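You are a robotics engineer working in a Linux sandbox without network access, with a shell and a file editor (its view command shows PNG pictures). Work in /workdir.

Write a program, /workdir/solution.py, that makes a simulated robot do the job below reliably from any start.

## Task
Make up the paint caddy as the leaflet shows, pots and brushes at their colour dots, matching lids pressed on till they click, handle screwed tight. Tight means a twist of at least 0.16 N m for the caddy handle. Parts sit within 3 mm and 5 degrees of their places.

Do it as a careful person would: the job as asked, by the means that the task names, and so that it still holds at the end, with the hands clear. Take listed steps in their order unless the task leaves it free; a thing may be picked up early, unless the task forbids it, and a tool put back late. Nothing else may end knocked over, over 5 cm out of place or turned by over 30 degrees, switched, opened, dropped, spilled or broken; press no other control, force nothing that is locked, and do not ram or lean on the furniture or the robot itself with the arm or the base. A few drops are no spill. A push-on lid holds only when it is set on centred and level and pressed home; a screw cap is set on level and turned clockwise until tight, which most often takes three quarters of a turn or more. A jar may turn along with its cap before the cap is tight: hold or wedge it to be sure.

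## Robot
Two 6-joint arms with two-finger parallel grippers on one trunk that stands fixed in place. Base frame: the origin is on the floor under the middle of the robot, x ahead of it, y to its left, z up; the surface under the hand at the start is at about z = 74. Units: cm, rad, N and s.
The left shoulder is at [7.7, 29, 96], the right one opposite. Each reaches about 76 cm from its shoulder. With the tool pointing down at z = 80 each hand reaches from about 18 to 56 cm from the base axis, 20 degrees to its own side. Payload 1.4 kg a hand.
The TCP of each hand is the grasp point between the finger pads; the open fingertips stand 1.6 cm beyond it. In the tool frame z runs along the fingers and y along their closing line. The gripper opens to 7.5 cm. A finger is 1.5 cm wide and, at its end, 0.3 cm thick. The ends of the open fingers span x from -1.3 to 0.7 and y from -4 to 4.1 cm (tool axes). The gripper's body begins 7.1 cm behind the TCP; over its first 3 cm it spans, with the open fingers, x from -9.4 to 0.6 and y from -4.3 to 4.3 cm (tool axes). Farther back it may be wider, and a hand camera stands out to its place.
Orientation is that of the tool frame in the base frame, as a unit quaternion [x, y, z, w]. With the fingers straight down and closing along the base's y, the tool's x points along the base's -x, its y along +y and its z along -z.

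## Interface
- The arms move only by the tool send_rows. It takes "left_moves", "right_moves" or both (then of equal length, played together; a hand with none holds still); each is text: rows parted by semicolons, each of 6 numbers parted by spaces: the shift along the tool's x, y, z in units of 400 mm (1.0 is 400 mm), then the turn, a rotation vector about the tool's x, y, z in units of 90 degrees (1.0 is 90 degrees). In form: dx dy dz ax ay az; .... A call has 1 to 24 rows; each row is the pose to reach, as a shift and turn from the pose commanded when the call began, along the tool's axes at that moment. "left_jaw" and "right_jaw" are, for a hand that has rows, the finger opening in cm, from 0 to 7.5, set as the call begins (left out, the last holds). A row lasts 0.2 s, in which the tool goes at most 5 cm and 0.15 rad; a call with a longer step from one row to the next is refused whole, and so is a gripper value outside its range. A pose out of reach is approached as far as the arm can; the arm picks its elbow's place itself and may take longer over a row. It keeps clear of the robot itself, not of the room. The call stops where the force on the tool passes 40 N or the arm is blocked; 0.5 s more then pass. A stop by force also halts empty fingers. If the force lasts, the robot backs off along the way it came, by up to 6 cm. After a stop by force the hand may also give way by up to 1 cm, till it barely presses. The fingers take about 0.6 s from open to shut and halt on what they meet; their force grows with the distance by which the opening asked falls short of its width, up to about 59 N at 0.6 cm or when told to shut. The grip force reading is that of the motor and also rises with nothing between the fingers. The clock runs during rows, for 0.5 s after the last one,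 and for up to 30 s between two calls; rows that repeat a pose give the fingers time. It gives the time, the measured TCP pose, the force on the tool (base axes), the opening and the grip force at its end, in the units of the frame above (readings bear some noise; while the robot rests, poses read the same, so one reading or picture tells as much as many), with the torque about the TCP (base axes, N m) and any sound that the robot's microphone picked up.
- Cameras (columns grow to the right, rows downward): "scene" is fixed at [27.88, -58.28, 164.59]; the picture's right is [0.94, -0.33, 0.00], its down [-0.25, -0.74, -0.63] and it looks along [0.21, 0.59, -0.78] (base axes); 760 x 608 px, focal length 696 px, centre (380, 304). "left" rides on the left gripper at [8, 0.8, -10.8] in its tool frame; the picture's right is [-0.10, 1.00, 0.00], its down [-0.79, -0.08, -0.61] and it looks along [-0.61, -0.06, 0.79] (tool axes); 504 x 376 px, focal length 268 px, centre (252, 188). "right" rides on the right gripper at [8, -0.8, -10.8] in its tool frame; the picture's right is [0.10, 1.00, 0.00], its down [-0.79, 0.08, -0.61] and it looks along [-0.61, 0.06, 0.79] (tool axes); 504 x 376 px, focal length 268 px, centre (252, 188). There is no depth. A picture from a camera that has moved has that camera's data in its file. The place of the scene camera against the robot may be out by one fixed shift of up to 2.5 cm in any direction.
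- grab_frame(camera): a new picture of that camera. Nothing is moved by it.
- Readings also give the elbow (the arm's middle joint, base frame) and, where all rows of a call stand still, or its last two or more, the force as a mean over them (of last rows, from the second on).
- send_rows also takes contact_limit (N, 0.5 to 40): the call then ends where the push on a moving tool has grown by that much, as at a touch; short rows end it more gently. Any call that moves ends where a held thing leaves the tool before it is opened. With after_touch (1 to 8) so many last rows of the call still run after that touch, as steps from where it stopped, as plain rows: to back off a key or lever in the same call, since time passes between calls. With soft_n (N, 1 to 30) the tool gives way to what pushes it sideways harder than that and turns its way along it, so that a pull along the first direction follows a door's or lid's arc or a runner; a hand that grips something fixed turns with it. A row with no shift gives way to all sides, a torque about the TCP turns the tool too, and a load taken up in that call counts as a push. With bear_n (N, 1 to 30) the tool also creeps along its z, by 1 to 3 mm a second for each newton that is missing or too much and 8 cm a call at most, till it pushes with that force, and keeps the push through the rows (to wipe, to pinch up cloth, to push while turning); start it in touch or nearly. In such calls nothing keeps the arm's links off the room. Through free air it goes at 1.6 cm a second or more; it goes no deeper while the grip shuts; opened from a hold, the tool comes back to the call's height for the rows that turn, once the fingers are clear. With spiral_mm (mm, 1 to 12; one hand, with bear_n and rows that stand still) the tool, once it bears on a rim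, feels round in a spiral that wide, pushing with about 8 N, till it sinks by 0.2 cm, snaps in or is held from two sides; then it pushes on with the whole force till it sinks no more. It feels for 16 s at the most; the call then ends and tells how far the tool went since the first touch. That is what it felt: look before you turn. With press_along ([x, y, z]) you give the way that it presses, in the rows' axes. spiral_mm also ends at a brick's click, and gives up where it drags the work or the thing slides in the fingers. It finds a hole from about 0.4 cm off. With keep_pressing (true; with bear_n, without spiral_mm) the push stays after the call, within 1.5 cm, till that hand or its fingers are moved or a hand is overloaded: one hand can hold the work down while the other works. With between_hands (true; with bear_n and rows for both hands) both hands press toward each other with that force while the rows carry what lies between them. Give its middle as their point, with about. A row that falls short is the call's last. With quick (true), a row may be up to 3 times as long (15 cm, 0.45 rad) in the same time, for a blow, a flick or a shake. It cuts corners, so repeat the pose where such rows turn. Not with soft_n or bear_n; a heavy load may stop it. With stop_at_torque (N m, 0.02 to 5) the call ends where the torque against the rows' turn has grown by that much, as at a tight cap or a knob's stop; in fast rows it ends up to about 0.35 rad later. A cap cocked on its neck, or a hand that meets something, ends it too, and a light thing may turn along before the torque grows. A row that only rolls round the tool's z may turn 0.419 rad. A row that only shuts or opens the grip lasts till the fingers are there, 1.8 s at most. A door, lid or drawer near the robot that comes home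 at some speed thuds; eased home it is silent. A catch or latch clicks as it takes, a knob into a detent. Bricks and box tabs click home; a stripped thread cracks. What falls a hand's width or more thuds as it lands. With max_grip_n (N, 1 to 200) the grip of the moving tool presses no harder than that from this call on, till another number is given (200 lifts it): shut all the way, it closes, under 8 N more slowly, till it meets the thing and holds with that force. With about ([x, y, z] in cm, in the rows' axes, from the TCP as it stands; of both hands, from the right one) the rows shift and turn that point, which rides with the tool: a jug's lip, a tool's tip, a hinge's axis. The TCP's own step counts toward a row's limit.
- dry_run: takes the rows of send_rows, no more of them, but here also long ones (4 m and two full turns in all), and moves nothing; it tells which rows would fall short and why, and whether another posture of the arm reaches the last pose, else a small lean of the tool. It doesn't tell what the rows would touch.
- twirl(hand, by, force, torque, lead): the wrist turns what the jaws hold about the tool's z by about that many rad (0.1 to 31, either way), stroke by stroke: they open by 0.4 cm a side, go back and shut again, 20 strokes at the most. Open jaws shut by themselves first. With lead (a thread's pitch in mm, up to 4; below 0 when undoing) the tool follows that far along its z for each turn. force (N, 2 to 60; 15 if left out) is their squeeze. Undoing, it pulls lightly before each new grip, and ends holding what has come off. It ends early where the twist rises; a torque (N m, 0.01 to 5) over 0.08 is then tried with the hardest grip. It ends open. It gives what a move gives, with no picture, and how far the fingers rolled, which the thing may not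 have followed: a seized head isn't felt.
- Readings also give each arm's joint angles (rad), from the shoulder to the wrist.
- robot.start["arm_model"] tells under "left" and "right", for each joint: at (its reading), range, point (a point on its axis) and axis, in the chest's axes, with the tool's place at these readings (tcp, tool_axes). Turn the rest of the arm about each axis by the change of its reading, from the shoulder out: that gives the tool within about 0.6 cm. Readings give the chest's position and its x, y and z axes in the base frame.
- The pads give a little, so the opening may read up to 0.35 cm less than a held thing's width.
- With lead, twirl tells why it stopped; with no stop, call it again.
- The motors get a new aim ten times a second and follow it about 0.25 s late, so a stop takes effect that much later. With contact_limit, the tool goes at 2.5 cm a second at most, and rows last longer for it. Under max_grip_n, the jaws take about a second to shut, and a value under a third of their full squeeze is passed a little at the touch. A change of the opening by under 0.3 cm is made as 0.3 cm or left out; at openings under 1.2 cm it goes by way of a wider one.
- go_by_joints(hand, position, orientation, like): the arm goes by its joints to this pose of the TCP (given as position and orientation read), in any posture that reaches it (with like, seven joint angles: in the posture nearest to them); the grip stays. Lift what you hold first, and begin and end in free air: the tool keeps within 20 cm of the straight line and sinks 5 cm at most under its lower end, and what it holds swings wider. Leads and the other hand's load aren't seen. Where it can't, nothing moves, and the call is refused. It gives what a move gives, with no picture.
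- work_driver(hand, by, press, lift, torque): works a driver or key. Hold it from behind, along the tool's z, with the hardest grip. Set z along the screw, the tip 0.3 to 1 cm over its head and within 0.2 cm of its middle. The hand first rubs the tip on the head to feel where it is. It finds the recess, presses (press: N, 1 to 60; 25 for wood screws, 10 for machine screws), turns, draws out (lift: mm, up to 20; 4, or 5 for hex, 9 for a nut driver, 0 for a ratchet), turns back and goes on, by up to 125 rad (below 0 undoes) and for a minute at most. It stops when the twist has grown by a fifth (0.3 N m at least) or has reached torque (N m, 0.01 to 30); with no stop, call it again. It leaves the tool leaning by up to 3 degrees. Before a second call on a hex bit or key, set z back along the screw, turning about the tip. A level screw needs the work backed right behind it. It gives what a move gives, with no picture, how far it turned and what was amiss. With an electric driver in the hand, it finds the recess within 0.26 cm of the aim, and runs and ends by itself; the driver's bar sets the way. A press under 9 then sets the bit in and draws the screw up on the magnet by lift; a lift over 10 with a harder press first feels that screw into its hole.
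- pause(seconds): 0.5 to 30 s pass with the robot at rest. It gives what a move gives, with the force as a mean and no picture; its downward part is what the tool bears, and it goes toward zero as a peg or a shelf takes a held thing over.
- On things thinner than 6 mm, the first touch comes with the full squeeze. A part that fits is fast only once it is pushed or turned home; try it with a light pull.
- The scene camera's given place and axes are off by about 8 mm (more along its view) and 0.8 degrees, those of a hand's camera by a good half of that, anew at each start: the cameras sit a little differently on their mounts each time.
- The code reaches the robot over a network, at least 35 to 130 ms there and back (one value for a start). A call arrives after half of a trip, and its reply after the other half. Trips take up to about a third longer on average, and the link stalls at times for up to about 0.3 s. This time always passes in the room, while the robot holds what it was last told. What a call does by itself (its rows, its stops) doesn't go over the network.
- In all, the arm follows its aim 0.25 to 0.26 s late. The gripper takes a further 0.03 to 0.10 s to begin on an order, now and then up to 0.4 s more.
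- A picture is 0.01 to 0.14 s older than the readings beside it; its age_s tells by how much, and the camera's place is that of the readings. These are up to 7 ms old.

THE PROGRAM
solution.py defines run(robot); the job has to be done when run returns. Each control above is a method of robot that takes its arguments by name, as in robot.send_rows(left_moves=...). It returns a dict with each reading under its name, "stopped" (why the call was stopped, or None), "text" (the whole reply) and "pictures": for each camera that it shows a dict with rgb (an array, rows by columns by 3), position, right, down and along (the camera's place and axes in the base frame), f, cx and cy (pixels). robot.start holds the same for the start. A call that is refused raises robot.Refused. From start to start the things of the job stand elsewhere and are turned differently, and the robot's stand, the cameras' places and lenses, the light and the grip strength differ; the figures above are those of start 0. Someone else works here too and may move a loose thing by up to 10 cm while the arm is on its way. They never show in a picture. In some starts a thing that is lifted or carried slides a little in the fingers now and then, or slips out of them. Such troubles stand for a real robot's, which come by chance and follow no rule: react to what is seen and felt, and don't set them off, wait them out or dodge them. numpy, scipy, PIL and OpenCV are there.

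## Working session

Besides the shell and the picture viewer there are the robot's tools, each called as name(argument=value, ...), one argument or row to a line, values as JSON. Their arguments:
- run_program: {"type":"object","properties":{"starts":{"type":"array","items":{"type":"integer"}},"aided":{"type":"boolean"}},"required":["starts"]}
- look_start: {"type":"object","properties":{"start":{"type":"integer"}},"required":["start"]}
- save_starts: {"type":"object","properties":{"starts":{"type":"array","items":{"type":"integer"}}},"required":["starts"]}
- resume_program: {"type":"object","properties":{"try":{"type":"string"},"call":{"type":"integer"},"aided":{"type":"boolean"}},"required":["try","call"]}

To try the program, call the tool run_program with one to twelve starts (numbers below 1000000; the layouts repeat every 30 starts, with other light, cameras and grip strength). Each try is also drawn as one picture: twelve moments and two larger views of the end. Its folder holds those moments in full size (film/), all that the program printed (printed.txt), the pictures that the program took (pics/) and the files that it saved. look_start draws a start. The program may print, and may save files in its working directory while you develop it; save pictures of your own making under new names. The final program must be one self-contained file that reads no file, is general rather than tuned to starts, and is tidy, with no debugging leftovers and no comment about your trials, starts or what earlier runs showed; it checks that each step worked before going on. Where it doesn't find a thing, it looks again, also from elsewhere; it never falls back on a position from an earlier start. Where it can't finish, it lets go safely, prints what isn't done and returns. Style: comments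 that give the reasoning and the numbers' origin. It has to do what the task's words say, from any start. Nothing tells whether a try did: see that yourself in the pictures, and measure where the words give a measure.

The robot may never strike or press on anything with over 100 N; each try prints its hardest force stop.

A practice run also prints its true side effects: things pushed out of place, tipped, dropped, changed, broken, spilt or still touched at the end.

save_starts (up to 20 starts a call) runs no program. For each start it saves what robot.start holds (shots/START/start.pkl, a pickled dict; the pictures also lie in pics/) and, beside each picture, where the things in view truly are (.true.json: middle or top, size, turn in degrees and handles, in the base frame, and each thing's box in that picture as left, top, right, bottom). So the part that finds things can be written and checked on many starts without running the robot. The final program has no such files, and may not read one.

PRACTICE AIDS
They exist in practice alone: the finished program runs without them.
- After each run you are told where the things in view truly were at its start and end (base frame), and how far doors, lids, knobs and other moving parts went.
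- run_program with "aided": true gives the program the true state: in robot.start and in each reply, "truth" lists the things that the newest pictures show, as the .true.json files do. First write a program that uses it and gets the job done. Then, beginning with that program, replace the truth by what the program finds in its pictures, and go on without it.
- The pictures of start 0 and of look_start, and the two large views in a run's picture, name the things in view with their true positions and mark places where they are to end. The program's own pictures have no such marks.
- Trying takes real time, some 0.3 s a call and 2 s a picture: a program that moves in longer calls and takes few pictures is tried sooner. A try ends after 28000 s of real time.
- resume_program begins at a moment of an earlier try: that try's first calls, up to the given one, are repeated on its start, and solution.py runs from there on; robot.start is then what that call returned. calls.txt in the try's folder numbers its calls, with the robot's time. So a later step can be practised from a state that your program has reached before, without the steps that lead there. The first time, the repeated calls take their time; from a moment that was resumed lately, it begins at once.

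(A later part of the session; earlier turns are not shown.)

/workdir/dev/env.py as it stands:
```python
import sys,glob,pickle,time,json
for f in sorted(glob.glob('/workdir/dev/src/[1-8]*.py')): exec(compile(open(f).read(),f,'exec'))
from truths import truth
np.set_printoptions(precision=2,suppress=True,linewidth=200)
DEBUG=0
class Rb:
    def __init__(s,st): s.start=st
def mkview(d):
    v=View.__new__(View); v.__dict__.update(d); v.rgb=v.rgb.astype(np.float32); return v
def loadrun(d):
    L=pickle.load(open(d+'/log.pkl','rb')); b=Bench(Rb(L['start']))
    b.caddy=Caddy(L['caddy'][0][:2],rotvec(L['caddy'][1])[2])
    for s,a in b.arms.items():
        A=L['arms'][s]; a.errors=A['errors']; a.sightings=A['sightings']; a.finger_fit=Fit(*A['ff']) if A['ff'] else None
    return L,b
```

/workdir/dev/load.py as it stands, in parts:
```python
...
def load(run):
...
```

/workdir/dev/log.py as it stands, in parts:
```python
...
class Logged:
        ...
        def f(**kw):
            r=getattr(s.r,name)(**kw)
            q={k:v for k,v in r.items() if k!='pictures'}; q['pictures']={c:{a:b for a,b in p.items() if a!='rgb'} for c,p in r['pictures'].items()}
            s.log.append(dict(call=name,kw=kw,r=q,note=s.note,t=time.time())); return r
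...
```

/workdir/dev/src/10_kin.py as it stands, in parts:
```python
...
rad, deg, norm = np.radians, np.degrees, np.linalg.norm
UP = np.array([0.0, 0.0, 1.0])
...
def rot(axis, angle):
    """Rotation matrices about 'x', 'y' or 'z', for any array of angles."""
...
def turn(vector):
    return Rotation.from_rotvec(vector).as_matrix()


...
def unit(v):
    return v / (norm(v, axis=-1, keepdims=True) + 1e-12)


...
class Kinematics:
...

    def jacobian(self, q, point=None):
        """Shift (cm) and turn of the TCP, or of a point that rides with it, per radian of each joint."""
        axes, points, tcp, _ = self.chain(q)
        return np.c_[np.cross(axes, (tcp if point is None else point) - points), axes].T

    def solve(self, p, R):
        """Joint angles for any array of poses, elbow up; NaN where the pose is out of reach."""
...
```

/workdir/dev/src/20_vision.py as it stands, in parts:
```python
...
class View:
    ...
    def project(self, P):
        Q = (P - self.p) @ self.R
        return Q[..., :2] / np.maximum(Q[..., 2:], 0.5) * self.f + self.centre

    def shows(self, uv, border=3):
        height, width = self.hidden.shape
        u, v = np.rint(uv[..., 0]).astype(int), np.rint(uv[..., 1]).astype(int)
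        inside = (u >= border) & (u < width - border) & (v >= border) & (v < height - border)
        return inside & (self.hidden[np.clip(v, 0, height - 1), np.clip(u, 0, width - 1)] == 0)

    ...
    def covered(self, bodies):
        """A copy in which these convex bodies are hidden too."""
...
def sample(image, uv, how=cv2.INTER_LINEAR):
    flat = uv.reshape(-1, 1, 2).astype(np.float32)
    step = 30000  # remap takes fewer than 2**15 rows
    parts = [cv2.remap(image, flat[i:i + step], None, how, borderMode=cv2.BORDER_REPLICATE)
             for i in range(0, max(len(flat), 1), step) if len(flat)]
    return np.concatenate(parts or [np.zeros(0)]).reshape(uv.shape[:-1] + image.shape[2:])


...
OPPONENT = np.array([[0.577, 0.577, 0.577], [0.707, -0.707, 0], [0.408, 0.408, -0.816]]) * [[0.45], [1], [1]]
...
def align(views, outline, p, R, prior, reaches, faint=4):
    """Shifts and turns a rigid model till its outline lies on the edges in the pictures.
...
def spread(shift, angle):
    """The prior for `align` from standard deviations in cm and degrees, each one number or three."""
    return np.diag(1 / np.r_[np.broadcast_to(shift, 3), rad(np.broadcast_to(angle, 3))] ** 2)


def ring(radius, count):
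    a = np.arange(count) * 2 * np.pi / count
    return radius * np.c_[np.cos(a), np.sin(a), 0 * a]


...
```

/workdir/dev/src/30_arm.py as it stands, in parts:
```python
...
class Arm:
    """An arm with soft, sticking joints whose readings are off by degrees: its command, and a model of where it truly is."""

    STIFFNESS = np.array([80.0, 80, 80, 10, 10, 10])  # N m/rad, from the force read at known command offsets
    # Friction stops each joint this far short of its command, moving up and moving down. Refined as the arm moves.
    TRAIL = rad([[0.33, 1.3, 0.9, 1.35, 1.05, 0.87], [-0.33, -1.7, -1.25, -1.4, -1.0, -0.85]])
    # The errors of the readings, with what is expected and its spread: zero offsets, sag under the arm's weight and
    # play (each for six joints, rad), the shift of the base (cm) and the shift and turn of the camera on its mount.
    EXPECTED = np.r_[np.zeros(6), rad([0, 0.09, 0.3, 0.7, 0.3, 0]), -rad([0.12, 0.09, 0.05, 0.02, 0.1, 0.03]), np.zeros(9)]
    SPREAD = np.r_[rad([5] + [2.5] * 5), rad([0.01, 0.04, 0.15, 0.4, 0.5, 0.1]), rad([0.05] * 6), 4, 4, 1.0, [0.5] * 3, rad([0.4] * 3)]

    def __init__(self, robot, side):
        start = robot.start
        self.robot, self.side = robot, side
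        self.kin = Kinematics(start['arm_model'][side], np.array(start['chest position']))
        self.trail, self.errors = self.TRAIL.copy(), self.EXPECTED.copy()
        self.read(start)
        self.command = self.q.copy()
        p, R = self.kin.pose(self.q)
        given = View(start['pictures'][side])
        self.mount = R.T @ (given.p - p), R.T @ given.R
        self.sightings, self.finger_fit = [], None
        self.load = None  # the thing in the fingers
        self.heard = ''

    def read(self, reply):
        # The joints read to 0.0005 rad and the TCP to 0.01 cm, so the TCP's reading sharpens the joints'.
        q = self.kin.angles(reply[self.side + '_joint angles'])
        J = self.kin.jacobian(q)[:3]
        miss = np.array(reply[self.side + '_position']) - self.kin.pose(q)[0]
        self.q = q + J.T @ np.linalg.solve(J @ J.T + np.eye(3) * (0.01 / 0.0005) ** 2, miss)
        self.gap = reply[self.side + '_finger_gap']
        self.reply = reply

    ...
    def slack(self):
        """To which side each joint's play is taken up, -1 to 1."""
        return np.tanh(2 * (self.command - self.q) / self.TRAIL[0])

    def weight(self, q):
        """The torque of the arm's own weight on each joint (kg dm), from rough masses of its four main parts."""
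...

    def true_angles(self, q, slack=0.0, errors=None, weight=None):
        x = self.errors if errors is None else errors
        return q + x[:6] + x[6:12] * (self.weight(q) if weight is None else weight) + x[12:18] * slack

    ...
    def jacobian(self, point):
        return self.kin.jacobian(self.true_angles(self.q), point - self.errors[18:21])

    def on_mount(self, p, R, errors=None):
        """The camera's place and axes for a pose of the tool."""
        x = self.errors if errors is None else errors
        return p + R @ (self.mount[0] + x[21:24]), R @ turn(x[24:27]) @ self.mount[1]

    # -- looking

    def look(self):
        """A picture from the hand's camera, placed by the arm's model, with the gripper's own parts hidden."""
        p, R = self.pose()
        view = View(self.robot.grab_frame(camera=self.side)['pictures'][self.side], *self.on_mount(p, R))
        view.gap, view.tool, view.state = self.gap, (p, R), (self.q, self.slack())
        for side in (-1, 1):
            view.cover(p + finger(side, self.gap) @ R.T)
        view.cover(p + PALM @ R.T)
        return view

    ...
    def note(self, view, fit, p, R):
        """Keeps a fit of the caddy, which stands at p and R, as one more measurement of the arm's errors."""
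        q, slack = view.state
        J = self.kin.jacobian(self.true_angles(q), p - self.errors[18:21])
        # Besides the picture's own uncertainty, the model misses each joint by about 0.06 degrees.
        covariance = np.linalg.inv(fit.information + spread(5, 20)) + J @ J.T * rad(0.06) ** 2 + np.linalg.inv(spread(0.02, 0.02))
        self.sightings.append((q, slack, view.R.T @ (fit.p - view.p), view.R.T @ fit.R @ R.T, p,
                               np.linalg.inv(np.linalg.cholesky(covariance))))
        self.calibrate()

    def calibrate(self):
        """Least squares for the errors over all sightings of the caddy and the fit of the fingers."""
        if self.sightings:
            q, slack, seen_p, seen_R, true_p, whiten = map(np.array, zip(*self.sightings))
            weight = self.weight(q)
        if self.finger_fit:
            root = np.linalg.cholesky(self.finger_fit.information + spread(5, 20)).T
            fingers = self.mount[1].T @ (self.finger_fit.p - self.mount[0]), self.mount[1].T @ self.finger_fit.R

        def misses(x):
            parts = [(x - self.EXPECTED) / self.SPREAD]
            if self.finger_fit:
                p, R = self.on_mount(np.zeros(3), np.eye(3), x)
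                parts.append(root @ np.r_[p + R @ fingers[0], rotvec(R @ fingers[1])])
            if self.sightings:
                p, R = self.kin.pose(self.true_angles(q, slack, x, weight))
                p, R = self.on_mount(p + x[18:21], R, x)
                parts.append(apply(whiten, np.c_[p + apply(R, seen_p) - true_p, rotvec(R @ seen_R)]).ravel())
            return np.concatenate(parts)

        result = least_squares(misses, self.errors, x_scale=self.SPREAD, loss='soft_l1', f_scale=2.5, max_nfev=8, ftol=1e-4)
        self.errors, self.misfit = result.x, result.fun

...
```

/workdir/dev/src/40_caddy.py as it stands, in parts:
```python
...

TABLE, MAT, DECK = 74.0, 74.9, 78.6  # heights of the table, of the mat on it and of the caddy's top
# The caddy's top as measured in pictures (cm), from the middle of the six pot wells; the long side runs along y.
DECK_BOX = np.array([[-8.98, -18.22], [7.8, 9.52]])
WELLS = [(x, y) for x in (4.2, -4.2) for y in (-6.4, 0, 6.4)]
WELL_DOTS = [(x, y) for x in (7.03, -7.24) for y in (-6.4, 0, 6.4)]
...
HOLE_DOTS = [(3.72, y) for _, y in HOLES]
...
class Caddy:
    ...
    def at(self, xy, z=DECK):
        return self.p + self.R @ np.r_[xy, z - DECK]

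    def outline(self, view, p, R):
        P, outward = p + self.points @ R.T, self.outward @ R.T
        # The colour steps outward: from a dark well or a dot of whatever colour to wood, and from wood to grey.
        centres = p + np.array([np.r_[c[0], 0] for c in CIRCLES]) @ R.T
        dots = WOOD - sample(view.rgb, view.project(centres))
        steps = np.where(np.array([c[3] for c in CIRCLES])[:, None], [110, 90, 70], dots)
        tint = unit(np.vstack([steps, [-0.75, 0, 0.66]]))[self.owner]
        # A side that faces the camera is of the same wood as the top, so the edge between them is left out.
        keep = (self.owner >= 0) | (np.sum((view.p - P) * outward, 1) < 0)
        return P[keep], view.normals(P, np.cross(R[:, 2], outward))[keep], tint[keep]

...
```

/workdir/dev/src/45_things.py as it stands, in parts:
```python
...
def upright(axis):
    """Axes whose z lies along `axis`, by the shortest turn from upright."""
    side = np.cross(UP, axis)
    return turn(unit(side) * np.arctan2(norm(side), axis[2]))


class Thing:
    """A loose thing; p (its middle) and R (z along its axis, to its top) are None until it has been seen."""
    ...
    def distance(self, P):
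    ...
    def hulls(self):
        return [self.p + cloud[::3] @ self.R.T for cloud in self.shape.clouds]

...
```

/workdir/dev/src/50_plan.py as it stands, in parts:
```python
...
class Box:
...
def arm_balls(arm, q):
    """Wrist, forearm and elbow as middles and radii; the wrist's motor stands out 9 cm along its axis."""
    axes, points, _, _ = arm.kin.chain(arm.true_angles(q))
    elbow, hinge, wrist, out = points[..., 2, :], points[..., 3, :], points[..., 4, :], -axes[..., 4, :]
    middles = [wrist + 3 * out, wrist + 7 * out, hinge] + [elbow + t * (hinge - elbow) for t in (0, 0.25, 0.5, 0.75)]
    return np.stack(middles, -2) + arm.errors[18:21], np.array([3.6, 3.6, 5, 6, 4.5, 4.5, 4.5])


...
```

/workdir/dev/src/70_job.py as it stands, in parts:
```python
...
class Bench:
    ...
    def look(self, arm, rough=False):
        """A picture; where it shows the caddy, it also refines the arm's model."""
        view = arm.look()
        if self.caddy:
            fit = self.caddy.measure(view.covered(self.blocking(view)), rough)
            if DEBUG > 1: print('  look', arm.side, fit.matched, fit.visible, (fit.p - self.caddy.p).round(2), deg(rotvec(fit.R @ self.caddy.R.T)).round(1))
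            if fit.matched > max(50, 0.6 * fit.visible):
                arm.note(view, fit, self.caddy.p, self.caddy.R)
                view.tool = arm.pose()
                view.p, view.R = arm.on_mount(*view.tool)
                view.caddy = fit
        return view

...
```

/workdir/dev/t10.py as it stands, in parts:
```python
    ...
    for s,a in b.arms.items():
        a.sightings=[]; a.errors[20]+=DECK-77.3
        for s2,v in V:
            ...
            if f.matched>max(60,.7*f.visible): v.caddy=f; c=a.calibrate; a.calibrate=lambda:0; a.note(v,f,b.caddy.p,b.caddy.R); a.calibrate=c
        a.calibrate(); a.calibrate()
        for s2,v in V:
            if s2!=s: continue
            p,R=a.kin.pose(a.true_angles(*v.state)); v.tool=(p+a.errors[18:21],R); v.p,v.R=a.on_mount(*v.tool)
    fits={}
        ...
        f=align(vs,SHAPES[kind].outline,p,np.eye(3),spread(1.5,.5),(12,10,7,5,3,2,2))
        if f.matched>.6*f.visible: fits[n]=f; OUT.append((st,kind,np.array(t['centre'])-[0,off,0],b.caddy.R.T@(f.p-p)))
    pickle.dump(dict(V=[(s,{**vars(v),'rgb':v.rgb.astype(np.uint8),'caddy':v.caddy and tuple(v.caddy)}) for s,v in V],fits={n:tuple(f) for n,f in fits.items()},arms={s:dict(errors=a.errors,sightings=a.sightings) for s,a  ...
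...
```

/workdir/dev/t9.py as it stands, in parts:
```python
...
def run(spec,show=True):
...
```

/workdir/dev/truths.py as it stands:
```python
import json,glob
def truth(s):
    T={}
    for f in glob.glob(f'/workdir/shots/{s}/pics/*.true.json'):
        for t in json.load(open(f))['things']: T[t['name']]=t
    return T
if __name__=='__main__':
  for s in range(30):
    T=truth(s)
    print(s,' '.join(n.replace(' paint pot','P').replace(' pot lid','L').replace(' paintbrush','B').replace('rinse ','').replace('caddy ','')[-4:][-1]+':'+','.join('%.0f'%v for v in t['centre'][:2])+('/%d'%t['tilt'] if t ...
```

```bash
cd /workdir/dev; cat > t11.py <<'E'
from t9 import *
b={**base,'tilt':([.3,.3],[1,1]),'off':([4,1,1.5,2.5,2.5,2.5],[0,1,1,1,0,0]),'gain':([.3]*6,[3]*6)}
X,sl=run(b)
b2={**b,'gain':([.2,.3,.3,.5,1.5,.7],[3]*6)}; X,sl=run(b2); print(X[:,sl['gain']][:12])
E
python t11.py; python - <<'E'
import sys; sys.path.insert(0,'/workdir/dev')
import pickle,numpy as np
C=pickle.load(open('/workdir/dev/cal.pkl','rb'))
np.set_printoptions(precision=0,suppress=True,linewidth=200)
for s,d in C[:2]: print(s); print(np.degrees([x[0] for x in d['sight']]))
E
```

```text
evidence 4407 rms 0.83 [0.06 0.05 0.04] [0.07 0.09 0.08] finger 0.46
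    off [ 0.   -0.26 -1.75  0.75  0.    0.  ] +- [0.   0.36 0.45 0.44 0.   0.  ] local [2.   0.28 0.41 2.03 1.56 2.52]
    flex [ 0.    0.11  0.5   0.44 -5.55  0.  ] +- [0.   0.04 0.08 0.13 1.02 1.  ] local [0.   0.   0.01 0.02 0.01 0.  ]
    play [-0.14 -0.13 -0.06  0.   -0.12 -0.03] +- [0.01 0.02 0.02 0.01 0.01 0.01] local [0.01 0.02 0.01 0.02 0.01 0.02]
    base [0.   0.   0.36] +- [0.   0.   0.05] local [2.23 1.62 0.02]
    mount [ 0.08 -0.02  0.12  0.05  0.15  0.07] +- [0.08 0.06 0.08 0.06 0.06 0.06] local [0.4  0.25 0.45 0.29 0.27 0.2 ]
    scale [0.26] +- [0.09] local [0.]
    tilt [ 0.03 -0.85] +- [0.06 0.07] local [0.15 0.22]
    gain [ 0.06 -0.23  0.12  0.55 -2.3   0.25] +- [0.06 0.28 0.09 0.12 0.43 0.06] local [0.11 0.13 0.15 0.21 0.26 0.23]
evidence 4479 rms 0.82 [0.06 0.05 0.04] [0.07 0.1  0.07] finger 0.46
    off [ 0.   -0.26 -1.83  0.75  0.    0.  ] +- [0.   0.36 0.45 0.44 0.   0.  ] local [2.   0.27 0.41 2.04 1.56 2.52]
    flex [ 0.    0.11  0.52  0.44 -5.47  0.  ] +- [0.   0.04 0.08 0.13 1.03 1.  ] local [0.   0.   0.01 0.02 0.   0.  ]
    play [-0.14 -0.13 -0.06  0.   -0.13 -0.03] +- [0.01 0.02 0.02 0.01 0.01 0.01] local [0.01 0.02 0.01 0.02 0.01 0.02]
    base [0.   0.   0.36] +- [0.   0.   0.05] local [2.23 1.62 0.02]
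    mount [ 0.08 -0.02  0.12  0.05  0.15  0.07] +- [0.08 0.06 0.08 0.06 0.06 0.06] local [0.39 0.25 0.45 0.29 0.27 0.2 ]
    scale [0.26] +- [0.09] local [0.]
    tilt [ 0.02 -0.85] +- [0.06 0.07] local [0.15 0.21]
    gain [ 0.06 -0.24  0.12  0.56 -2.23  0.25] +- [0.05 0.28 0.09 0.14 0.51 0.14] local [0.1  0.13 0.15 0.27 0.42 0.29]
[[ 0.07 -0.18  0.03  0.37 -2.46  0.36]
 [ 0.16 -0.34 -0.31  1.08 -2.61  0.27]
 [-0.07 -0.37  0.1   0.23 -2.87  0.01]
 [ 0.22  0.2   0.26  0.6  -2.31 -0.22]
 [ 0.08 -0.13  0.11  0.23 -2.52  0.31]
 [ 0.16 -0.14  0.3   0.44 -2.33  0.15]
 [-0.01 -0.3   0.23  0.62 -2.51  0.06]
 [ 0.1  -0.23  0.24  0.38 -2.37 -0.12]
 [ 0.1  -0.35 -0.1   0.43 -2.36  0.31]
 [ 0.14 -0.19  0.14  0.57 -2.27  0.28]
 [-0.1  -0.2   0.21  0.94 -1.95  0.25]
 [-0.01 -0.14  0.27  0.59 -2.25  0.35]]
left
[[-25.  30.  58.  82.   1.   1.]
 [-32.  42.  46.  84. -10. -27.]
 [-13.  21. 102.  32.  16.  -4.]
 [-10.  46.  47.  80.  16.  43.]
 [-39. -20. 136.  27. -19.   5.]
 [-24.  47.  53.  69.  -1.   5.]
 [  0.   5.  93.  81.  -1.   8.]
 [  7.  28.  71.  70.  -0.   6.]
 [ 18.  32.  71.  77.  -1.   5.]]
right
[[ 37.  37.  50.  76.  -1.  -2.]
 [ 31.  43.  37.  79.  -9. -13.]
 [ 48.  39.  72.  41.  16.  -6.]
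 [ 48.  42.  53.  61.  13.  36.]
 [ 40.  49.  53.  52.   2.   5.]
 [ 20.  30.  67.  69.   2.   6.]
 [ -0.  29.  69.  68.   1.   5.]
 [ -9.   6.  91.  83.   0.   6.]
 [ 14.  25.  80.  71.   1.   8.]]
```

```bash
cd /workdir/dev; python - <<'E'
s=open('src/30_arm.py').read()
a=s.index("    # The errors of the readings, with"); b=s.index("    def __init__(self, robot, side):")
s=s[:a]+'''    # The errors of the readings, as expected and their spread (from fits to pictures of the caddy). For each joint:
    # zero offset, sag per unit of weight, play and gain. Then shift and tilt of the shoulder and of the camera's mount.
    EXPECTED = np.r_[rad([0, 0, -1.75, 1.1, 0, 0]), rad([0, 0.07, 0.46, 0.1, 0, 0]), -rad([0.14, 0.13, 0.07, 0, 0.12, 0.02]),
                     rad([0, 0, 0, 0.3, 0, 0.2]), 0, 0, 0.2, rad([0, -0.85]), np.zeros(6)]
    SPREAD = np.r_[rad([5, 1, 1.2, 2.5, 2.5, 2.5]), rad([0.01, 0.04, 0.15, 0.3, 0.5, 0.1]), rad([0.04] * 6),
                   rad([0.2, 0.3, 0.3, 0.4, 0.5, 0.4]), 4, 4, 0.4, rad([0.3, 0.3]), [0.5] * 3, rad([0.4] * 3)]
    MIDDLE = rad([0, 25, 75, 65, 0, 0])  # the usual posture, about which the gains count

'''+s[b:]
a=s.index("    def true_angles("); b=s.index("    # -- looking")
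s=s[:a]+'''    def true_angles(self, q, slack, x, weight=None):
        return q + x[:6] + x[6:12] * (self.weight(q) if weight is None else weight) + x[12:18] * slack + x[18:24] * (q - self.MIDDLE)

    def chain(self, q, slack=0.0, errors=None, weight=None):
        """The joints' true axes and points and the tool's true pose at the readings q."""
        x = self.errors if errors is None else errors
        axes, points, p, R = self.kin.chain(self.true_angles(q, slack, x, weight))
        tilt, base = rot('x', x[27]) @ rot('y', x[28]), self.kin.base
        return axes @ tilt.T, (points - base) @ tilt.T + base + x[24:27], (p - base) @ tilt.T + base + x[24:27], tilt @ R

    def pose(self, q=None):
        """The true TCP position and tool axes, now or at the readings q."""
        return (self.chain(self.q, self.slack()) if q is None else self.chain(q))[2:]

    def readings_for(self, p, R):
        x, base = self.errors, self.kin.base
        tilt = rot('x', x[27]) @ rot('y', x[28])
        true = self.kin.solve((p - base - x[24:27]) @ tilt + base, tilt.T @ R)
        q = true - x[:6]
        for _ in range(2):
            q = q + true - self.true_angles(q, 0, x)
        return q

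    def jacobian(self, point, q=None):
        axes, points, _, _ = self.chain(self.q if q is None else q)
        return np.c_[np.cross(axes, point - points), axes].T

    def on_mount(self, p, R, errors=None):
        """The camera's place and axes for a pose of the tool."""
        x = self.errors if errors is None else errors
        return p + R @ (self.mount[0] + x[29:32]), R @ turn(x[32:35]) @ self.mount[1]

    def locate(self, view):
        """Places a picture of this hand's camera by the model as it now stands."""
        view.tool = self.chain(*view.state)[2:]
        view.p, view.R = self.on_mount(*view.tool)

'''+s[b:]
s=s.replace("J = self.kin.jacobian(self.true_angles(q), p - self.errors[18:21])","J = self.jacobian(p, q)")
s=s.replace("""                p, R = self.kin.pose(self.true_angles(q, slack, x, weight))
                p, R = self.on_mount(p + x[18:21], R, x)""","""                p, R = self.on_mount(*self.chain(q, slack, x, weight)[2:], x)""")
s=s.replace("view.gap, view.tool, view.state = self.gap, (p, R), (self.q, self.slack())","view.arm, view.gap, view.tool, view.state = self, self.gap, (p, R), (self.q, self.slack())")
open('src/30_arm.py','w').write(s)
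s=open('src/10_kin.py').read()
s=s.replace('''    def jacobian(self, q, point=None):
        """Shift (cm) and turn of the TCP, or of a point that rides with it, per radian of each joint."""
        axes, points, tcp, _ = self.chain(q)
        return np.c_[np.cross(axes, (tcp if point is None else point) - points), axes].T

''','')
open('src/10_kin.py','w').write(s)
s=open('src/30_arm.py').read()
s=s.replace("""        J = self.kin.jacobian(q)[:3]
        miss = np.array(reply[self.side + '_position']) - self.kin.pose(q)[0]""","""        axes, points, tcp, _ = self.kin.chain(q)
        J, miss = np.cross(axes, tcp - points).T, np.array(reply[self.side + '_position']) - tcp""")
s=s.replace("""    def jacobian(self, point, q=None):
""","""    def jacobian(self, point, q=None):
        \"\"\"Shift (cm) and turn of a point that rides with the tool, per radian of each joint.\"\"\"
""")
open('src/30_arm.py','w').write(s)
s=open('src/50_plan.py').read()
s=s.replace("axes, points, _, _ = arm.kin.chain(arm.true_angles(q))","axes, points, _, _ = arm.chain(q)").replace("np.stack(middles, -2) + arm.errors[18:21]","np.stack(middles, -2)")
open('src/50_plan.py','w').write(s)
s=open('src/70_job.py').read()
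s=s.replace("""                view.tool = arm.pose()
                view.p, view.R = arm.on_mount(*view.tool)
""","""                arm.locate(view)
""")
open('src/70_job.py','w').write(s)
s=open('t10.py').read()
s=s.replace("a.sightings=[]; a.errors[20]+=DECK-77.3","a.sightings=[]; a.errors=a.EXPECTED.copy()").replace("a.calibrate(); a.calibrate()","a.calibrate(); a.calibrate(); a.calibrate(); MIS.append(a.misfit.std())").replace("OUT=[]","OUT=[];MIS=[]")
s=s.replace("p,R=a.kin.pose(a.true_angles(*v.state)); v.tool=(p+a.errors[18:21],R); v.p,v.R=a.on_mount(*v.tool)","a.locate(v)").replace(">.6*f.visible: fits",">.5*f.visible: fits")+"print(np.round(MIS,2))\n"
open('t10.py','w').write(s)
E
python t10.py
```

```text
pot 41 [0.01 0.   0.18] [0.16 0.14 0.25]
[[-0.01 -0.05  0.22]
 [ 0.49 -0.08 -0.31]
 [ 0.22  0.16 -0.43]] [0.16 0.14 0.25]
lid 57 [ 0.03 -0.03  0.22] [0.15 0.12 0.23]
[[ 0.04  0.27  0.38]
 [ 0.91  0.3  -0.05]
 [-0.21  0.91  0.64]] [0.13 0.1  0.22]
[0.74 0.91 0.65 1.14 0.58 1.04 0.6  0.87 0.87 0.67 0.68 0.83 0.72 0.57 0.82 0.71 0.52 0.87 0.59 0.68 2.64 0.92 1.14 0.88 3.4  1.84 2.38 0.57]
```

```bash
cd /workdir/dev; sed -i 's/74.0, 74.9, 78.6/74.0, 74.9, 78.4/' src/40_caddy.py; sed -i 's/rad(\[0, 0, 0, 0.3, 0, 0.2\]), 0, 0, 0.2,/rad([0, 0, 0, 0.3, 0, 0.2]), 0, 0, 0,/' src/30_arm.py; sed -i 's/a.calibrate(); a.calibrate(); a.calibrate(); MIS/[a.calibrate() for _ in range(6)]; MIS/' t10.py; python t10.py
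cat >> env.py <<'E'
ORG=np.array([54.7,29.4,DECK])
def survey(d):
    st=int(d.split('start')[1]); T=truth(st); L,b=loadrun(d); X=pickle.load(open(d+'/re.pkl','rb'))
    for s,a in b.arms.items(): a.errors=X['arms'][s]['errors']; a.sightings=X['arms'][s]['sightings']
    off=T['orange paintbrush']['centre'][1]
    for t in T.values(): t['p']=b.caddy.p+b.caddy.R@(np.array(t['centre'])-ORG-[0,off,0])
    T={n.replace('paint pot','pot').replace('pot lid','lid').replace('paintbrush','brush').replace('rinse','grey').replace('caddy','brown'):t for n,t in T.items()}
    V=[]
    for s,vd in X['V']: v=mkview(vd); v.arm=b.arms[s]; V.append(v)
    return b,V,T
RUNS=sorted(glob.glob('/workdir/runs/009*')+glob.glob('/workdir/runs/010*'))
E
cat > t12.py <<'E'
from env import *
S={}
for d in RUNS:
    b,V,T=survey(d)
    for v in V:
        G=np.stack(np.meshgrid(np.arange(-32,18,2.),np.arange(-56,46,2.),[MAT-DECK]),-1).reshape(-1,3)@b.caddy.R.T+b.caddy.p
        uv=v.project(G); ok=v.shows(uv); c=sample(v.rgb,uv[ok]); l=c.mean(1,keepdims=True); r=c/l
        good=(np.ptp(r,axis=1)<.45)&(l[:,0]>60); g=np.median(r[good],0); im=v.rgb/g
        x=(G[ok]-b.caddy.p)@b.caddy.R; mat=(x[:,0]>-10)&(x[:,1]>-46)&(x[:,1]<38)&good; tab=(x[:,0]<-13)&good
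        lm=np.median(l[mat]); 
        S.setdefault('mat',[]).append(np.r_[np.median(c[mat]/g,0),lm])
        if tab.sum()>10: S.setdefault('table',[]).append(np.r_[np.median(c[tab]/g,0),lm])
        for n,t in T.items():
            P=t['p']+ring(.1 if 'brush' in n else .4 if 'handle' in n else 1.2,12)@v.R.T; uv=v.project(P)
            if v.shows(uv).all() and norm(t['p']-v.p)<45: S.setdefault(n,[]).append(np.r_[np.median(sample(im,uv),0),lm])
        for i,w in enumerate(WELL_DOTS+HOLE_DOTS):
            uv=v.project(b.caddy.at(w)[None])
            if v.shows(uv).all() and norm(b.caddy.at(w)-v.p)<40 : S.setdefault('dot%d'%i,[]).append(np.r_[sample(im,uv)[0],lm])
for n,X in sorted(S.items()):
    X=np.array(X); c=X[:,:3]; o=c@(OPPONENT/[[.45],[1],[1]]).T; hue=deg(np.arctan2(o[:,2],o[:,1])); sat=np.hypot(o[:,1],o[:,2])/(o[:,0]+1)
    P=lambda a:np.percentile(a,[3,50,97])
    print('%-13s'%n,len(X),np.median(c,0).round(),'hue',P(hue).round(),'sat',P(sat),'L/mat',P(c.mean(1)/X[:,3]))
print(np.percentile(np.array(S['mat'])[:,3],[0,10,50,90,100]))
E
python t12.py
```

```text
pot 47 [0.03 0.01 0.01] [0.14 0.12 0.22]
[[ 0.02 -0.03  0.  ]
 [ 0.55 -0.07 -0.07]
 [ 0.14  0.07 -0.16]] [0.14 0.12 0.22]
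lid 60 [ 0.08 -0.04  0.  ] [0.15 0.11 0.21]
[[ 0.03  0.29  0.24]
 [ 1.06  0.22 -0.05]
 [-0.35  0.98  0.88]] [0.11 0.08 0.19]
[0.53 0.91 0.65 0.69 0.58 0.65 0.6  0.51 0.78 0.67 0.68 0.46 0.66 0.57 0.82 0.71 0.51 0.51 0.59 0.68 0.86 0.85 1.14 0.88 0.81 0.84 0.61 0.57]
black lid     55 [53. 52. 57.] hue [-100.  -87.  -70.] sat [0.03 0.04 0.05] L/mat [0.38 0.4  0.44]
black pot     39 [44. 44. 48.] hue [-117.  -91.  -76.] sat [0.02 0.04 0.05] L/mat [0.29 0.35 0.39]
blue lid      48 [ 52. 101. 195.] hue [-111. -110. -109.] sat [0.49 0.51 0.53] L/mat [0.8  0.87 0.96]
blue pot      103 [ 34.  70. 141.] hue [-111. -109. -108.] sat [0.48 0.53 0.58] L/mat [0.5  0.61 0.8 ]
brown handle  3 [87. 68. 63.] hue [42. 44. 45.] sat [0.14 0.16 0.18] L/mat [0.47 0.5  0.5 ]
dot0          58 [185.  66.  56.] hue [32. 34. 37.] sat [0.5  0.57 0.61] L/mat [0.72 0.79 0.88]
dot1          60 [222. 189.  55.] hue [76. 78. 80.] sat [0.38 0.46 0.49] L/mat [1.04 1.2  1.3 ]
dot2          46 [211. 206. 210.] hue [-58. -18.  22.] sat [0.01 0.01 0.01] L/mat [1.46 1.58 1.79]
dot3          169 [59. 57. 60.] hue [-107.  -84.   49.] sat [0.01 0.03 0.13] L/mat [0.4  0.45 0.5 ]
dot4          152 [ 64. 143.  85.] hue [156. 165. 167.] sat [0.29 0.35 0.37] L/mat [0.68 0.74 0.83]
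dot5          146 [ 57. 102. 194.] hue [-110. -109. -105.] sat [0.41 0.49 0.51] L/mat [0.8  0.9  1.02]
dot6          102 [203. 116.  62.] hue [50. 52. 54.] sat [0.37 0.46 0.5 ] L/mat [0.85 0.98 1.1 ]
dot7          116 [103.  71. 125.] hue [-65. -55.  -3.] sat [0.14 0.24 0.27] L/mat [0.69 0.77 0.9 ]
dot8          123 [ 72. 120. 121.] hue [-175. -147.  147.] sat [0.04 0.22 0.32] L/mat [0.71 0.82 0.97]
green lid     83 [ 65. 150.  87.] hue [163. 165. 166.] sat [0.26 0.36 0.38] L/mat [0.67 0.75 0.95]
green pot     49 [ 49. 113.  67.] hue [160. 165. 167.] sat [0.27 0.35 0.43] L/mat [0.47 0.59 0.7 ]
grey beaker   23 [ 98.  98. 104.] hue [-119. -111.   77.] sat [0.04 0.06 0.25] L/mat [0.56 0.83 0.97]
mat           308 [133. 133. 131.] hue [ 47.  94. 140.] sat [0.   0.01 0.03] L/mat [0.99 1.   1.  ]
orange brush  104 [178.  91.  37.] hue [51. 53. 54.] sat [0.53 0.56 0.59] L/mat [0.69 0.79 0.85]
purple brush  120 [ 83.  55. 111.] hue [-62. -59. -57.] sat [0.25 0.28 0.3 ] L/mat [0.57 0.62 0.69]
red lid       32 [209.  69.  59.] hue [33. 33. 34.] sat [0.47 0.61 0.65] L/mat [0.73 0.82 0.97]
red pot       45 [173.  56.  50.] hue [32. 33. 34.] sat [0.53 0.62 0.71] L/mat [0.59 0.69 0.79]
table         268 [198. 197. 200.] hue [-104.  -68.   -8.] sat [0.   0.   0.01] L/mat [1.37 1.51 1.63]
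teal brush    50 [ 40. 100. 104.] hue [-149. -147. -145.] sat [0.29 0.36 0.4 ] L/mat [0.57 0.63 0.69]
white lid     52 [238. 236. 237.] hue [-127.  -19.   33.] sat [0.   0.01 0.03] L/mat [1.59 1.78 1.91]
white pot     58 [182. 180. 181.] hue [-66. -21.  52.] sat [0.   0.01 0.01] L/mat [1.1  1.37 1.58]
yellow lid    114 [232. 196.  45.] hue [78. 79. 82.] sat [0.45 0.51 0.54] L/mat [1.09 1.19 1.27]
yellow pot    72 [202. 168.  39.] hue [77. 78. 79.] sat [0.47 0.51 0.58] L/mat [0.84 1.04 1.18]
[ 85.44 115.62 132.59 144.86 163.79]
```

```bash
cd /workdir/dev; sed -i "s/f_scale=2.5, max_nfev=8, ftol=1e-4)/f_scale=2.5, max_nfev=60, ftol=1e-4)/" src/30_arm.py
python - <<'E'
s=open('src/40_caddy.py').read()
s=s.replace("WELLS = [","MAT_BOX = np.array([[-11.5, -47.9], [19.0, 41.1]])  # the mat on which it stands\nWELLS = [",1)
s=s.replace('''    def outline(self, view, p, R):''','''    def local(self, P):
        return (P - self.p) @ self.R

    def inside(self, P, box):
        """How far inside a box (given in the caddy's axes) the points lie, seen from above; below 0 outside."""
        xy = self.local(P)[..., :2]
        return np.minimum(xy - box[0], box[1] - xy).min(-1)

    def ground(self, P):
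        return np.where(self.inside(P, MAT_BOX) > 0, MAT, TABLE)

    def outline(self, view, p, R):''')
open('src/40_caddy.py','w').write(s)
E
cat > src/47_find.py <<'E'


# ---------------------------------------------------------------- finding things

# Hue (degrees) and saturation of the paints in opponent colours, once the table has been made grey.
HUES = {'red': (33, 0.6), 'orange': (53, 0.52), 'yellow': (78, 0.5), 'green': (165, 0.35), 'teal': (-147, 0.33),
        'blue': (-109, 0.52), 'purple': (-58, 0.27), 'brown': (39, 0.25)}
WORK_BOX = np.array([[-40.0, -64], [22, 56]])  # the table before the leaflet, in the caddy's axes


class Tones:
    """A picture's colours freed from its cast and exposure: the mat has brightness 1 and the bare table 1.5."""

    def __init__(self, view, caddy):
        grid = np.stack(np.meshgrid(np.arange(-32, 18, 1.5), np.arange(-56, 46, 1.5), [MAT - DECK]), -1).reshape(-1, 3)
        P = caddy.p + grid @ caddy.R.T
        P = P[view.shows(view.project(P)) & (caddy.inside(P, DECK_BOX) < -1) & ((P - view.p) @ view.R[:, 2] > 2)]
        ground = sample(view.rgb, view.project(P)) / np.where(caddy.ground(P) == MAT, 1, 1.5)[:, None]
        ground = ground[(np.ptp(ground, axis=1) < 0.45 * ground.mean(1)) & (ground.mean(1) > 50)]
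        grey = np.median(ground, 0) if len(ground) > 8 else np.full(3, 130.0)
        image = cv2.GaussianBlur(view.rgb, (0, 0), 0.8) / grey.astype(np.float32)
        opponent = image @ OPPONENT.T.astype(np.float32)
        self.light = image.mean(2)
        self.hue = deg(np.arctan2(opponent[..., 2], opponent[..., 1]))
        self.saturation = np.hypot(opponent[..., 1], opponent[..., 2]) / (1.73 * self.light + 0.02)
        dy, dx = np.gradient(opponent, axis=(0, 1))
        self.tensor = np.dstack([np.sum(dx * dx, 2), np.sum(dx * dy, 2), np.sum(dy * dy, 2)])
        self.maps = {}

    def like(self, colour):
        """0 to 1 for each pixel: how well it has that colour."""
        if colour not in self.maps:
            def ramp(x, zero, one):
                return np.clip((x - zero) / (one - zero), 0, 1)
            if colour in HUES:
                hue, saturation = HUES[colour]
                like = ramp(np.abs((self.hue - hue + 180) % 360 - 180), 16, 9) * ramp(self.saturation / saturation, 0.35, 0.65)
                if colour == 'brown':
                    like *= ramp(self.saturation, 0.48, 0.38) * ramp(self.light, 0.95, 0.75)
            else:
                low, high = {'black': ((0, 0.05), (0.62, 0.5)), 'grey': ((0.2, 0.3), (1.4, 1.15)), 'white': ((0.8, 1.15), (9, 8))}[colour]
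                like = ramp(self.saturation, 0.2, 0.12) * ramp(self.light, *low) * ramp(self.light, *high)
            self.maps[colour] = like.astype(np.float32)
        return self.maps[colour]

    def striking(self, colour):
        """What sets a thing of that colour off from its ground: the light of a white top, the dark of the beaker's mouth."""
        if colour == 'white':
            return self.like(colour) * np.clip(self.light - 1, 0, 0.9) * 2
        return self.like(colour) * np.clip(4.5 - 5 * self.light, 0, 1) if colour == 'grey' else self.like(colour)

    def rate(self, view, colour, uv, normals):
        """For outlines (any leading axes): the sum of each point's evidence, 0 to 1, and how many points are in view."""
        def pick(image, offset):
            at = np.rint(uv + offset * normals).astype(int)
            return image[np.clip(at[..., 1], 0, image.shape[0] - 1), np.clip(at[..., 0], 0, image.shape[1] - 1)]
        xx, xy, yy = np.moveaxis(pick(self.tensor, 0), -1, 0)
        across = xx * normals[:, 0] ** 2 + 2 * xy * normals[:, 0] * normals[:, 1] + yy * normals[:, 1] ** 2
        edge = np.sqrt(np.maximum(3 * across - 2 * (xx + yy), 0))  # nothing for an edge over 35 degrees askew
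        like = self.like(colour)
        value = edge / (edge + 0.012) * pick(like, -2.5)
        if colour not in ('white', 'grey'):
            value = value * (1 - 0.6 * pick(like, 2.5))
        shown = view.shows(uv)
        return np.sum(value * shown, -1), shown.sum(-1)


class Finder:
    """Finds things by colour and outline in pictures whose cameras' places are known."""

    def __init__(self, caddy):
        self.caddy = caddy

    def tones(self, view):
        if not hasattr(view, 'tones'):
            view.tones = Tones(view, self.caddy)
        return view.tones

    def spots(self, view, thing, near, radius):
        """Up to four points, at about the thing's height, where the picture has a blob of its colour and size."""
        cell, height = 0.35, {'brush': MAT + 7, 'beaker': MAT + 6}.get(thing.kind, MAT + thing.shape.half * 0.5)
        axis = np.arange(-radius - 5, radius + 5, cell)
        P = np.stack(np.meshgrid(near[0] + axis, near[1] + axis, [height]), -1)[:, :, 0]
        uv = view.project(P)
        shown = view.shows(uv) & ((P - view.p) @ view.R[:, 2] > 3)
        flat = sample(self.tones(view).striking(thing.colour), uv) * shown

        def mean(cm):
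            return cv2.GaussianBlur(flat, (0, 0), cm / cell) / (cv2.GaussianBlur(shown.astype(np.float32), (0, 0), cm / cell) + 0.05)
        size = 1.8 if thing.kind in ('brush', 'handle') else 1.1
        blob = mean(size) - mean(2.2 * size)
        peak = (blob == ndimage.maximum_filter(blob, 9)) & (blob > 0.035) & shown & (norm(P[..., :2] - near[:2], axis=-1) < radius)
        peak &= (self.caddy.inside(P, WORK_BOX) > 0) & (norm(P - view.p, axis=-1) < 55)
        return P[peak][np.argsort(-blob[peak])[:4]]

    def stances(self, thing, view, spot):
        """The ways in which the thing may rest about that spot: middle and axes."""
        shape, ray = thing.shape, spot - view.p
        anchor = {'beaker': 3.0, 'brush': -1.4}.get(thing.kind, 0)  # the height over its middle of what the spot shows

        def rest(axis, height, anchor=0.0):
            point = spot
            for _ in range(2):
                level = DECK if self.caddy.inside(point, DECK_BOX) > 0 else self.caddy.ground(point)
                point = view.p + ray * (level + height + anchor - view.p[2]) / ray[2]
            return point - anchor * UP, upright(axis)
        found = [rest(UP, shape.half, anchor)]
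        if thing.kind in ('pot', 'lid') and abs(self.caddy.inside(found[0][0], MAT_BOX)) < 3:
            # Half on the mat, it leans away from it by 15 to 28 degrees.
            p = found[0][0]
            away = min((self.caddy.R @ v for v in ring(1, 4)), key=lambda v: self.caddy.inside(p + v, MAT_BOX))
            found.append((view.p + ray * (MAT + shape.half - 0.3 - view.p[2]) / ray[2], upright(unit(UP + 0.38 * away))))
        if thing.kind != 'lid':
            rise = 0.065 if thing.kind == 'handle' else 0  # it lies on its knob and its foot
            found += [rest(unit(axis + rise * UP), shape.radius * 0.8 if thing.kind in ('handle', 'brush') else shape.radius)
                      for axis in ring(1, {'handle': 24, 'brush': 36}.get(thing.kind, 12))]
        return found

    def guesses(self, view, thing, spot):
        """The two stances whose outlines, shifted about the spot, suit the picture best."""
        scale = view.f / ((spot - view.p) @ view.R[:, 2])
        steps = np.linspace(-1, 1, 17) * max(1.8, 0.45 * thing.shape.half) * scale
        shifts = np.stack(np.meshgrid(steps, steps), -1).reshape(-1, 1, 2)
        found = []
        for p, R in self.stances(thing, view, spot):
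            P, normals, _ = thing.shape.outline(view, p, R)
            some = slice(None, None, len(P) // 30 + 1)
            value, count = self.tones(view).rate(view, thing.colour, view.project(P[some]) + shifts, normals[some])
            value = value / (count + 0.15 * len(P[some]) + 1)
            ray = view.R @ np.r_[(view.project(p) + shifts[value.argmax(), 0] - view.centre) / view.f, 1]
            found.append((value.max() + 0.05 * (R[2, 2] > 0.8), view.p + ray * (p[2] - view.p[2]) / ray[2], R))
        return [f for f in sorted(found, key=lambda f: -f[0])[:2] if f[0] > 0.3]

    def rating(self, views, thing, p, R):
        """The evidence for the thing at that pose, 0 to 1; few points in view count as little evidence."""
        total, count = 0, 12
        for view in views:
            P, normals, _ = thing.shape.outline(view, p, R)
            value, shown = self.tones(view).rate(view, thing.colour, view.project(P), normals)
            total, count = total + value, count + shown
        return total / count

    def seeing(self, views, p, things, most=4):
        """The nearest views that show the point p, with the given things hidden where they stand before it."""
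        views = [v for v in views if (p - v.p) @ v.R[:, 2] > 4 and v.shows(v.project(p + ring(1.5, 6) @ v.R.T)).sum() >= 2]
        views = sorted(views, key=lambda v: norm(p - v.p))[:most]
        deck = Box(self.caddy.p, self.caddy.R, (*DECK_BOX[0], MAT - DECK), (*DECK_BOX[1], 0)).hulls()
        for view in views:
            self.tones(view)
        return [v.covered([hull for t in things if norm((t.p - v.p)[:2]) < norm((p - v.p)[:2]) for hull in t.hulls()]
                          + (deck if self.behind_deck(v.p, p) else [])) for v in views]

    def behind_deck(self, eye, p):
        return self.caddy.inside(p, DECK_BOX) < 0 < self.caddy.inside(eye + (p - eye) * np.linspace(0, 1, 30)[:, None], DECK_BOX).max()

    def candidates(self, views, thing, near, radius, others):
        """Poses that the thing may have within `radius` of `near`, best first, as (rating, fit)."""
        guesses = []
        for view in views:
            self.tones(view)
            view = view.covered([hull for t in others for hull in t.hulls()])
            guesses += [guess for spot in self.spots(view, thing, near, radius) for guess in self.guesses(view, thing, spot)]
        found, tried = [], []
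        for _, p, R in sorted(guesses, key=lambda guess: -guess[0]):
            if len(tried) < 8 and not any(norm(p - q) < 1 and R[:, 2] @ axis > 0.97 for q, axis in tried):
                tried.append((p, R[:, 2]))
                seeing = self.seeing(views, p, others)
                tilt = 2 if R[2, 2] > 0.99 else 8
                fit = align(seeing, thing.shape.outline, p, R, spread((1, 1, 0.3), (tilt, tilt, 12)), (7, 5, 3, 2))
                found.append((self.rating(seeing, thing, fit.p, fit.R), fit))
        return sorted(found, key=lambda f: -f[0])

    def assign(self, views, wanted, near, radius, known):
        """Gives each wanted thing its best pose, the surest first, so that no two claim the same spot."""
        known = list(known)
        for plain in (False, True):  # paints first: they are the surest, and then hide what lies behind them
            group = [t for t in wanted if (t.colour not in HUES) == plain]
            found = [(rating, t, fit) for t in group for rating, fit in self.candidates(views, t, near, radius, known)]
            for rating, thing, fit in sorted(found, key=lambda f: -f[0]):
                if rating > 0.4 and thing not in known and all(t.distance(fit.p) > 0.5 for t in known):
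                    thing.p, thing.R, thing.rating = fit.p, fit.R, rating
                    known.append(thing)
        return [t for t in wanted if t not in known]


PAINTS = ('red', 'yellow', 'white', 'black', 'green', 'blue')
BRUSHES = ('orange', 'purple', 'teal')
KIT = ([('pot', c) for c in PAINTS] + [('lid', c) for c in PAINTS] + [('brush', c) for c in BRUSHES]
       + [('beaker', 'grey'), ('handle', 'brown')])
E
cat > t13.py <<'E'
from env import *
for d in RUNS[int(sys.argv[1]):int(sys.argv[2])]:
    b,V,T=survey(d); F=Finder(b.caddy); th=[Thing(*k) for k in KIT]; t0=time.time()
    V=V[5:11]+V[16:]
    miss=F.assign(V,th,b.caddy.at((-8,-4)),62,[])
    out=[];E=[]
    for t in th:
        if t.p is None: out.append(t.name+' MISSING'); continue
        if t.name not in T: out.append('%s ? %.2f %s'%(t.name,t.rating,b.caddy.local(t.p).round(0))); continue
        e=t.p-T[t.name]['p']; tilt=deg(np.arccos(t.R[2,2])); E.append(t.rating)
        if norm(e)>.7 or abs(tilt-T[t.name]['tilt'])>8 or t.rating<.55: out.append('%s %.2f %s tilt %.0f/%d'%(t.name,t.rating,e.round(1),tilt,T[t.name]['tilt']))
    print(d[-11:],'%.1fs'%(time.time()-t0),'%.2f'%np.median(E),' | '.join(out))
E
python t13.py 0 14
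```

```text
/009_start0 13.1s 0.69 yellow pot 0.54 [-0.1 -0.  -0.1] tilt 3/0 | white pot 0.65 [ -7.5 -60.9  -0.5] tilt 8/0 | green pot 0.53 [-0.2 -0.   0.4] tilt 3/0 | orange brush MISSING | purple brush MISSING | grey beaker 0.46 [ 0.1 -0.1  0. ] tilt 2/0 | brown handle ? 0.54 [ 9. 19. -2.]
/009_start2 12.3s 0.69 red pot 0.61 [  2.4 -74.1  -0.8] tilt 63/0 | white pot 0.50 [-24.4 -49.3  -0.3] tilt 6/0 | green pot 0.52 [  8.1 -49.3  -0.1] tilt 9/0 | red lid 0.85 [-0.1 -0.1  0. ] tilt 21/0 | orange brush 0.42 [ 6.8  3.3 -7.5] tilt 93/0 | purple brush 0.40 [ 9.3  5.6 -7.6] tilt 94/0 | teal brush MISSING | brown handle ? 0.55 [11. 20. -2.]
010_start10 12.7s 0.70 white pot 0.56 [-17.  -57.2  -0.4] tilt 6/0 | green pot 0.55 [  7.2 -46.1  -0.9] tilt 107/0 | blue pot 0.54 [ 0. -0.  0.] tilt 6/0 | red lid 0.66 [ 0.3 -0.1 -0.8] tilt 4/27 | green lid 0.82 [ 0.  -0.  -0.1] tilt 24/0 | orange brush MISSING | purple brush MISSING | teal brush MISSING | brown handle ? 0.64 [ 7. 25. -2.]
010_start13 11.6s 0.73 red pot 0.65 [  0.9 -56.   -0.2] tilt 5/0 | white pot 0.40 [-0.1 -0.   0.2] tilt 2/0 | green pot 0.55 [-0.  -0.   0.1] tilt 7/0 | orange brush MISSING | purple brush MISSING | teal brush MISSING | grey beaker 0.60 [-50.7   6.9  -1.7] tilt 74/0 | brown handle ? 0.56 [16. 23. -2.]
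010_start20 11.5s 0.68 white pot 0.48 [-0.1  0.   0.3] tilt 3/0 | black pot ? 0.73 [ 2. 43. -3.] | green pot 0.54 [  0.7 -28.2   0.2] tilt 1/0 | orange brush MISSING | purple brush MISSING | brown handle 0.50 [-0.1 -0.2  0.3] tilt 86/86
010_start22 12.9s 0.72 red pot 0.59 [ -0.9 -75.9   0.8] tilt 8/19 | white pot 0.42 [-0.3  0.   0.4] tilt 3/0 | green pot 0.66 [ -6.2 -51.6  -0.8] tilt 17/0 | white lid 0.80 [-0.   0.1  0.1] tilt 21/0 | black lid 0.72 [-0.2  0.   0. ] tilt 9/0 | green lid 0.73 [-0.1  0.1 -0. ] tilt 3/22 | orange brush 0.41 [1.4 0.8 0.3] tilt 1/0 | purple brush MISSING | teal brush 0.49 [ 9.5  3.3 -7.8] tilt 97/0 | brown handle ? 0.61 [11. 20. -2.]
010_start23 12.4s 0.68 white pot MISSING | blue pot 0.54 [ 0.1 -0.  -0.2] tilt 4/0 | green lid 0.67 [-0.1 -0.2  0.1] tilt 9/0 | orange brush MISSING | purple brush MISSING | teal brush MISSING | brown handle ? 0.68 [ 7. 21.  2.]
010_start25 12.2s 0.71 red pot 0.64 [ 17.  -69.6   0.8] tilt 22/0 | white pot 0.50 [ 0.3  0.1 -0.2] tilt 1/0 | green pot 0.59 [ -2.4 -53.6   0.1] tilt 24/0 | green lid 0.72 [ 0.   0.1 -0.2] tilt 17/0 | orange brush MISSING | purple brush MISSING | teal brush MISSING | brown handle ? 0.51 [15. 27. -2.]
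010_start27 12.7s 0.73 white pot 0.64 [-20.4 -58.6  -1.1] tilt 6/0 | red lid 0.84 [-0.  -0.1  0. ] tilt 4/16 | orange brush MISSING | purple brush 0.42 [1.4 1.  0.3] tilt 2/0 | teal brush MISSING | brown handle ? 0.58 [ 9. 28. -2.]
010_start28 12.8s 0.66 red pot 0.63 [  1.  -72.7  -0.6] tilt 16/0 | white pot 0.59 [ -7.7 -60.6  -0.1] tilt 30/0 | green pot 0.43 [ -2.3 -32.2  -1. ] tilt 5/0 | blue pot ? 0.65 [-0. 17. -1.] | red lid 0.85 [ 0.1 -0.1 -0.1] tilt 3/15 | orange brush 0.41 [2.2 1.1 0.5] tilt 0/0 | purple brush MISSING | teal brush MISSING
010_start29 12.3s 0.72 yellow pot 0.52 [-0.1 -0.   0.2] tilt 1/0 | white pot 0.49 [-23.4 -44.4  -0.1] tilt 6/0 | green pot 0.53 [  0.9 -44.7  -0.5] tilt 25/0 | orange brush MISSING | purple brush MISSING | teal brush MISSING | brown handle ? 0.41 [ 6. 20. -2.]
/010_start3 12.4s 0.73 red pot 0.65 [ -8.4 -72.1  -0.1] tilt 5/0 | white pot 0.49 [-15.3 -44.8   0.6] tilt 3/0 | black pot 0.46 [ 0.1 -0.  -0.1] tilt 66/0 | green pot MISSING | blue pot 0.45 [ 0.1 -0.  -0.1] tilt 3/0 | orange brush MISSING | purple brush MISSING | teal brush MISSING | grey beaker MISSING | brown handle MISSING
/010_start4 13.3s 0.71 red pot 0.75 [-21.9 -80.5  -0.8] tilt 4/0 | white pot 0.61 [-12.5 -52.   -0.3] tilt 25/0 | green pot 0.44 [-0.1  0.   0.3] tilt 3/0 | orange brush MISSING | purple brush MISSING | teal brush 0.52 [ 0.3 -0.2  0.6] tilt 2/0 | brown handle ? 0.61 [ 7. 29. -2.]
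/010_start8 11.8s 0.66 red pot 0.66 [  2.  -74.5  -0. ] tilt 5/0 | white pot 0.47 [-35.2 -30.8  -1.3] tilt 85/0 | orange brush MISSING | purple brush MISSING | teal brush MISSING | grey beaker 0.64 [ 0.5 -0.3 -0.3] tilt 1/0 | brown handle ? 0.50 [ 8. 26. -2.]
```

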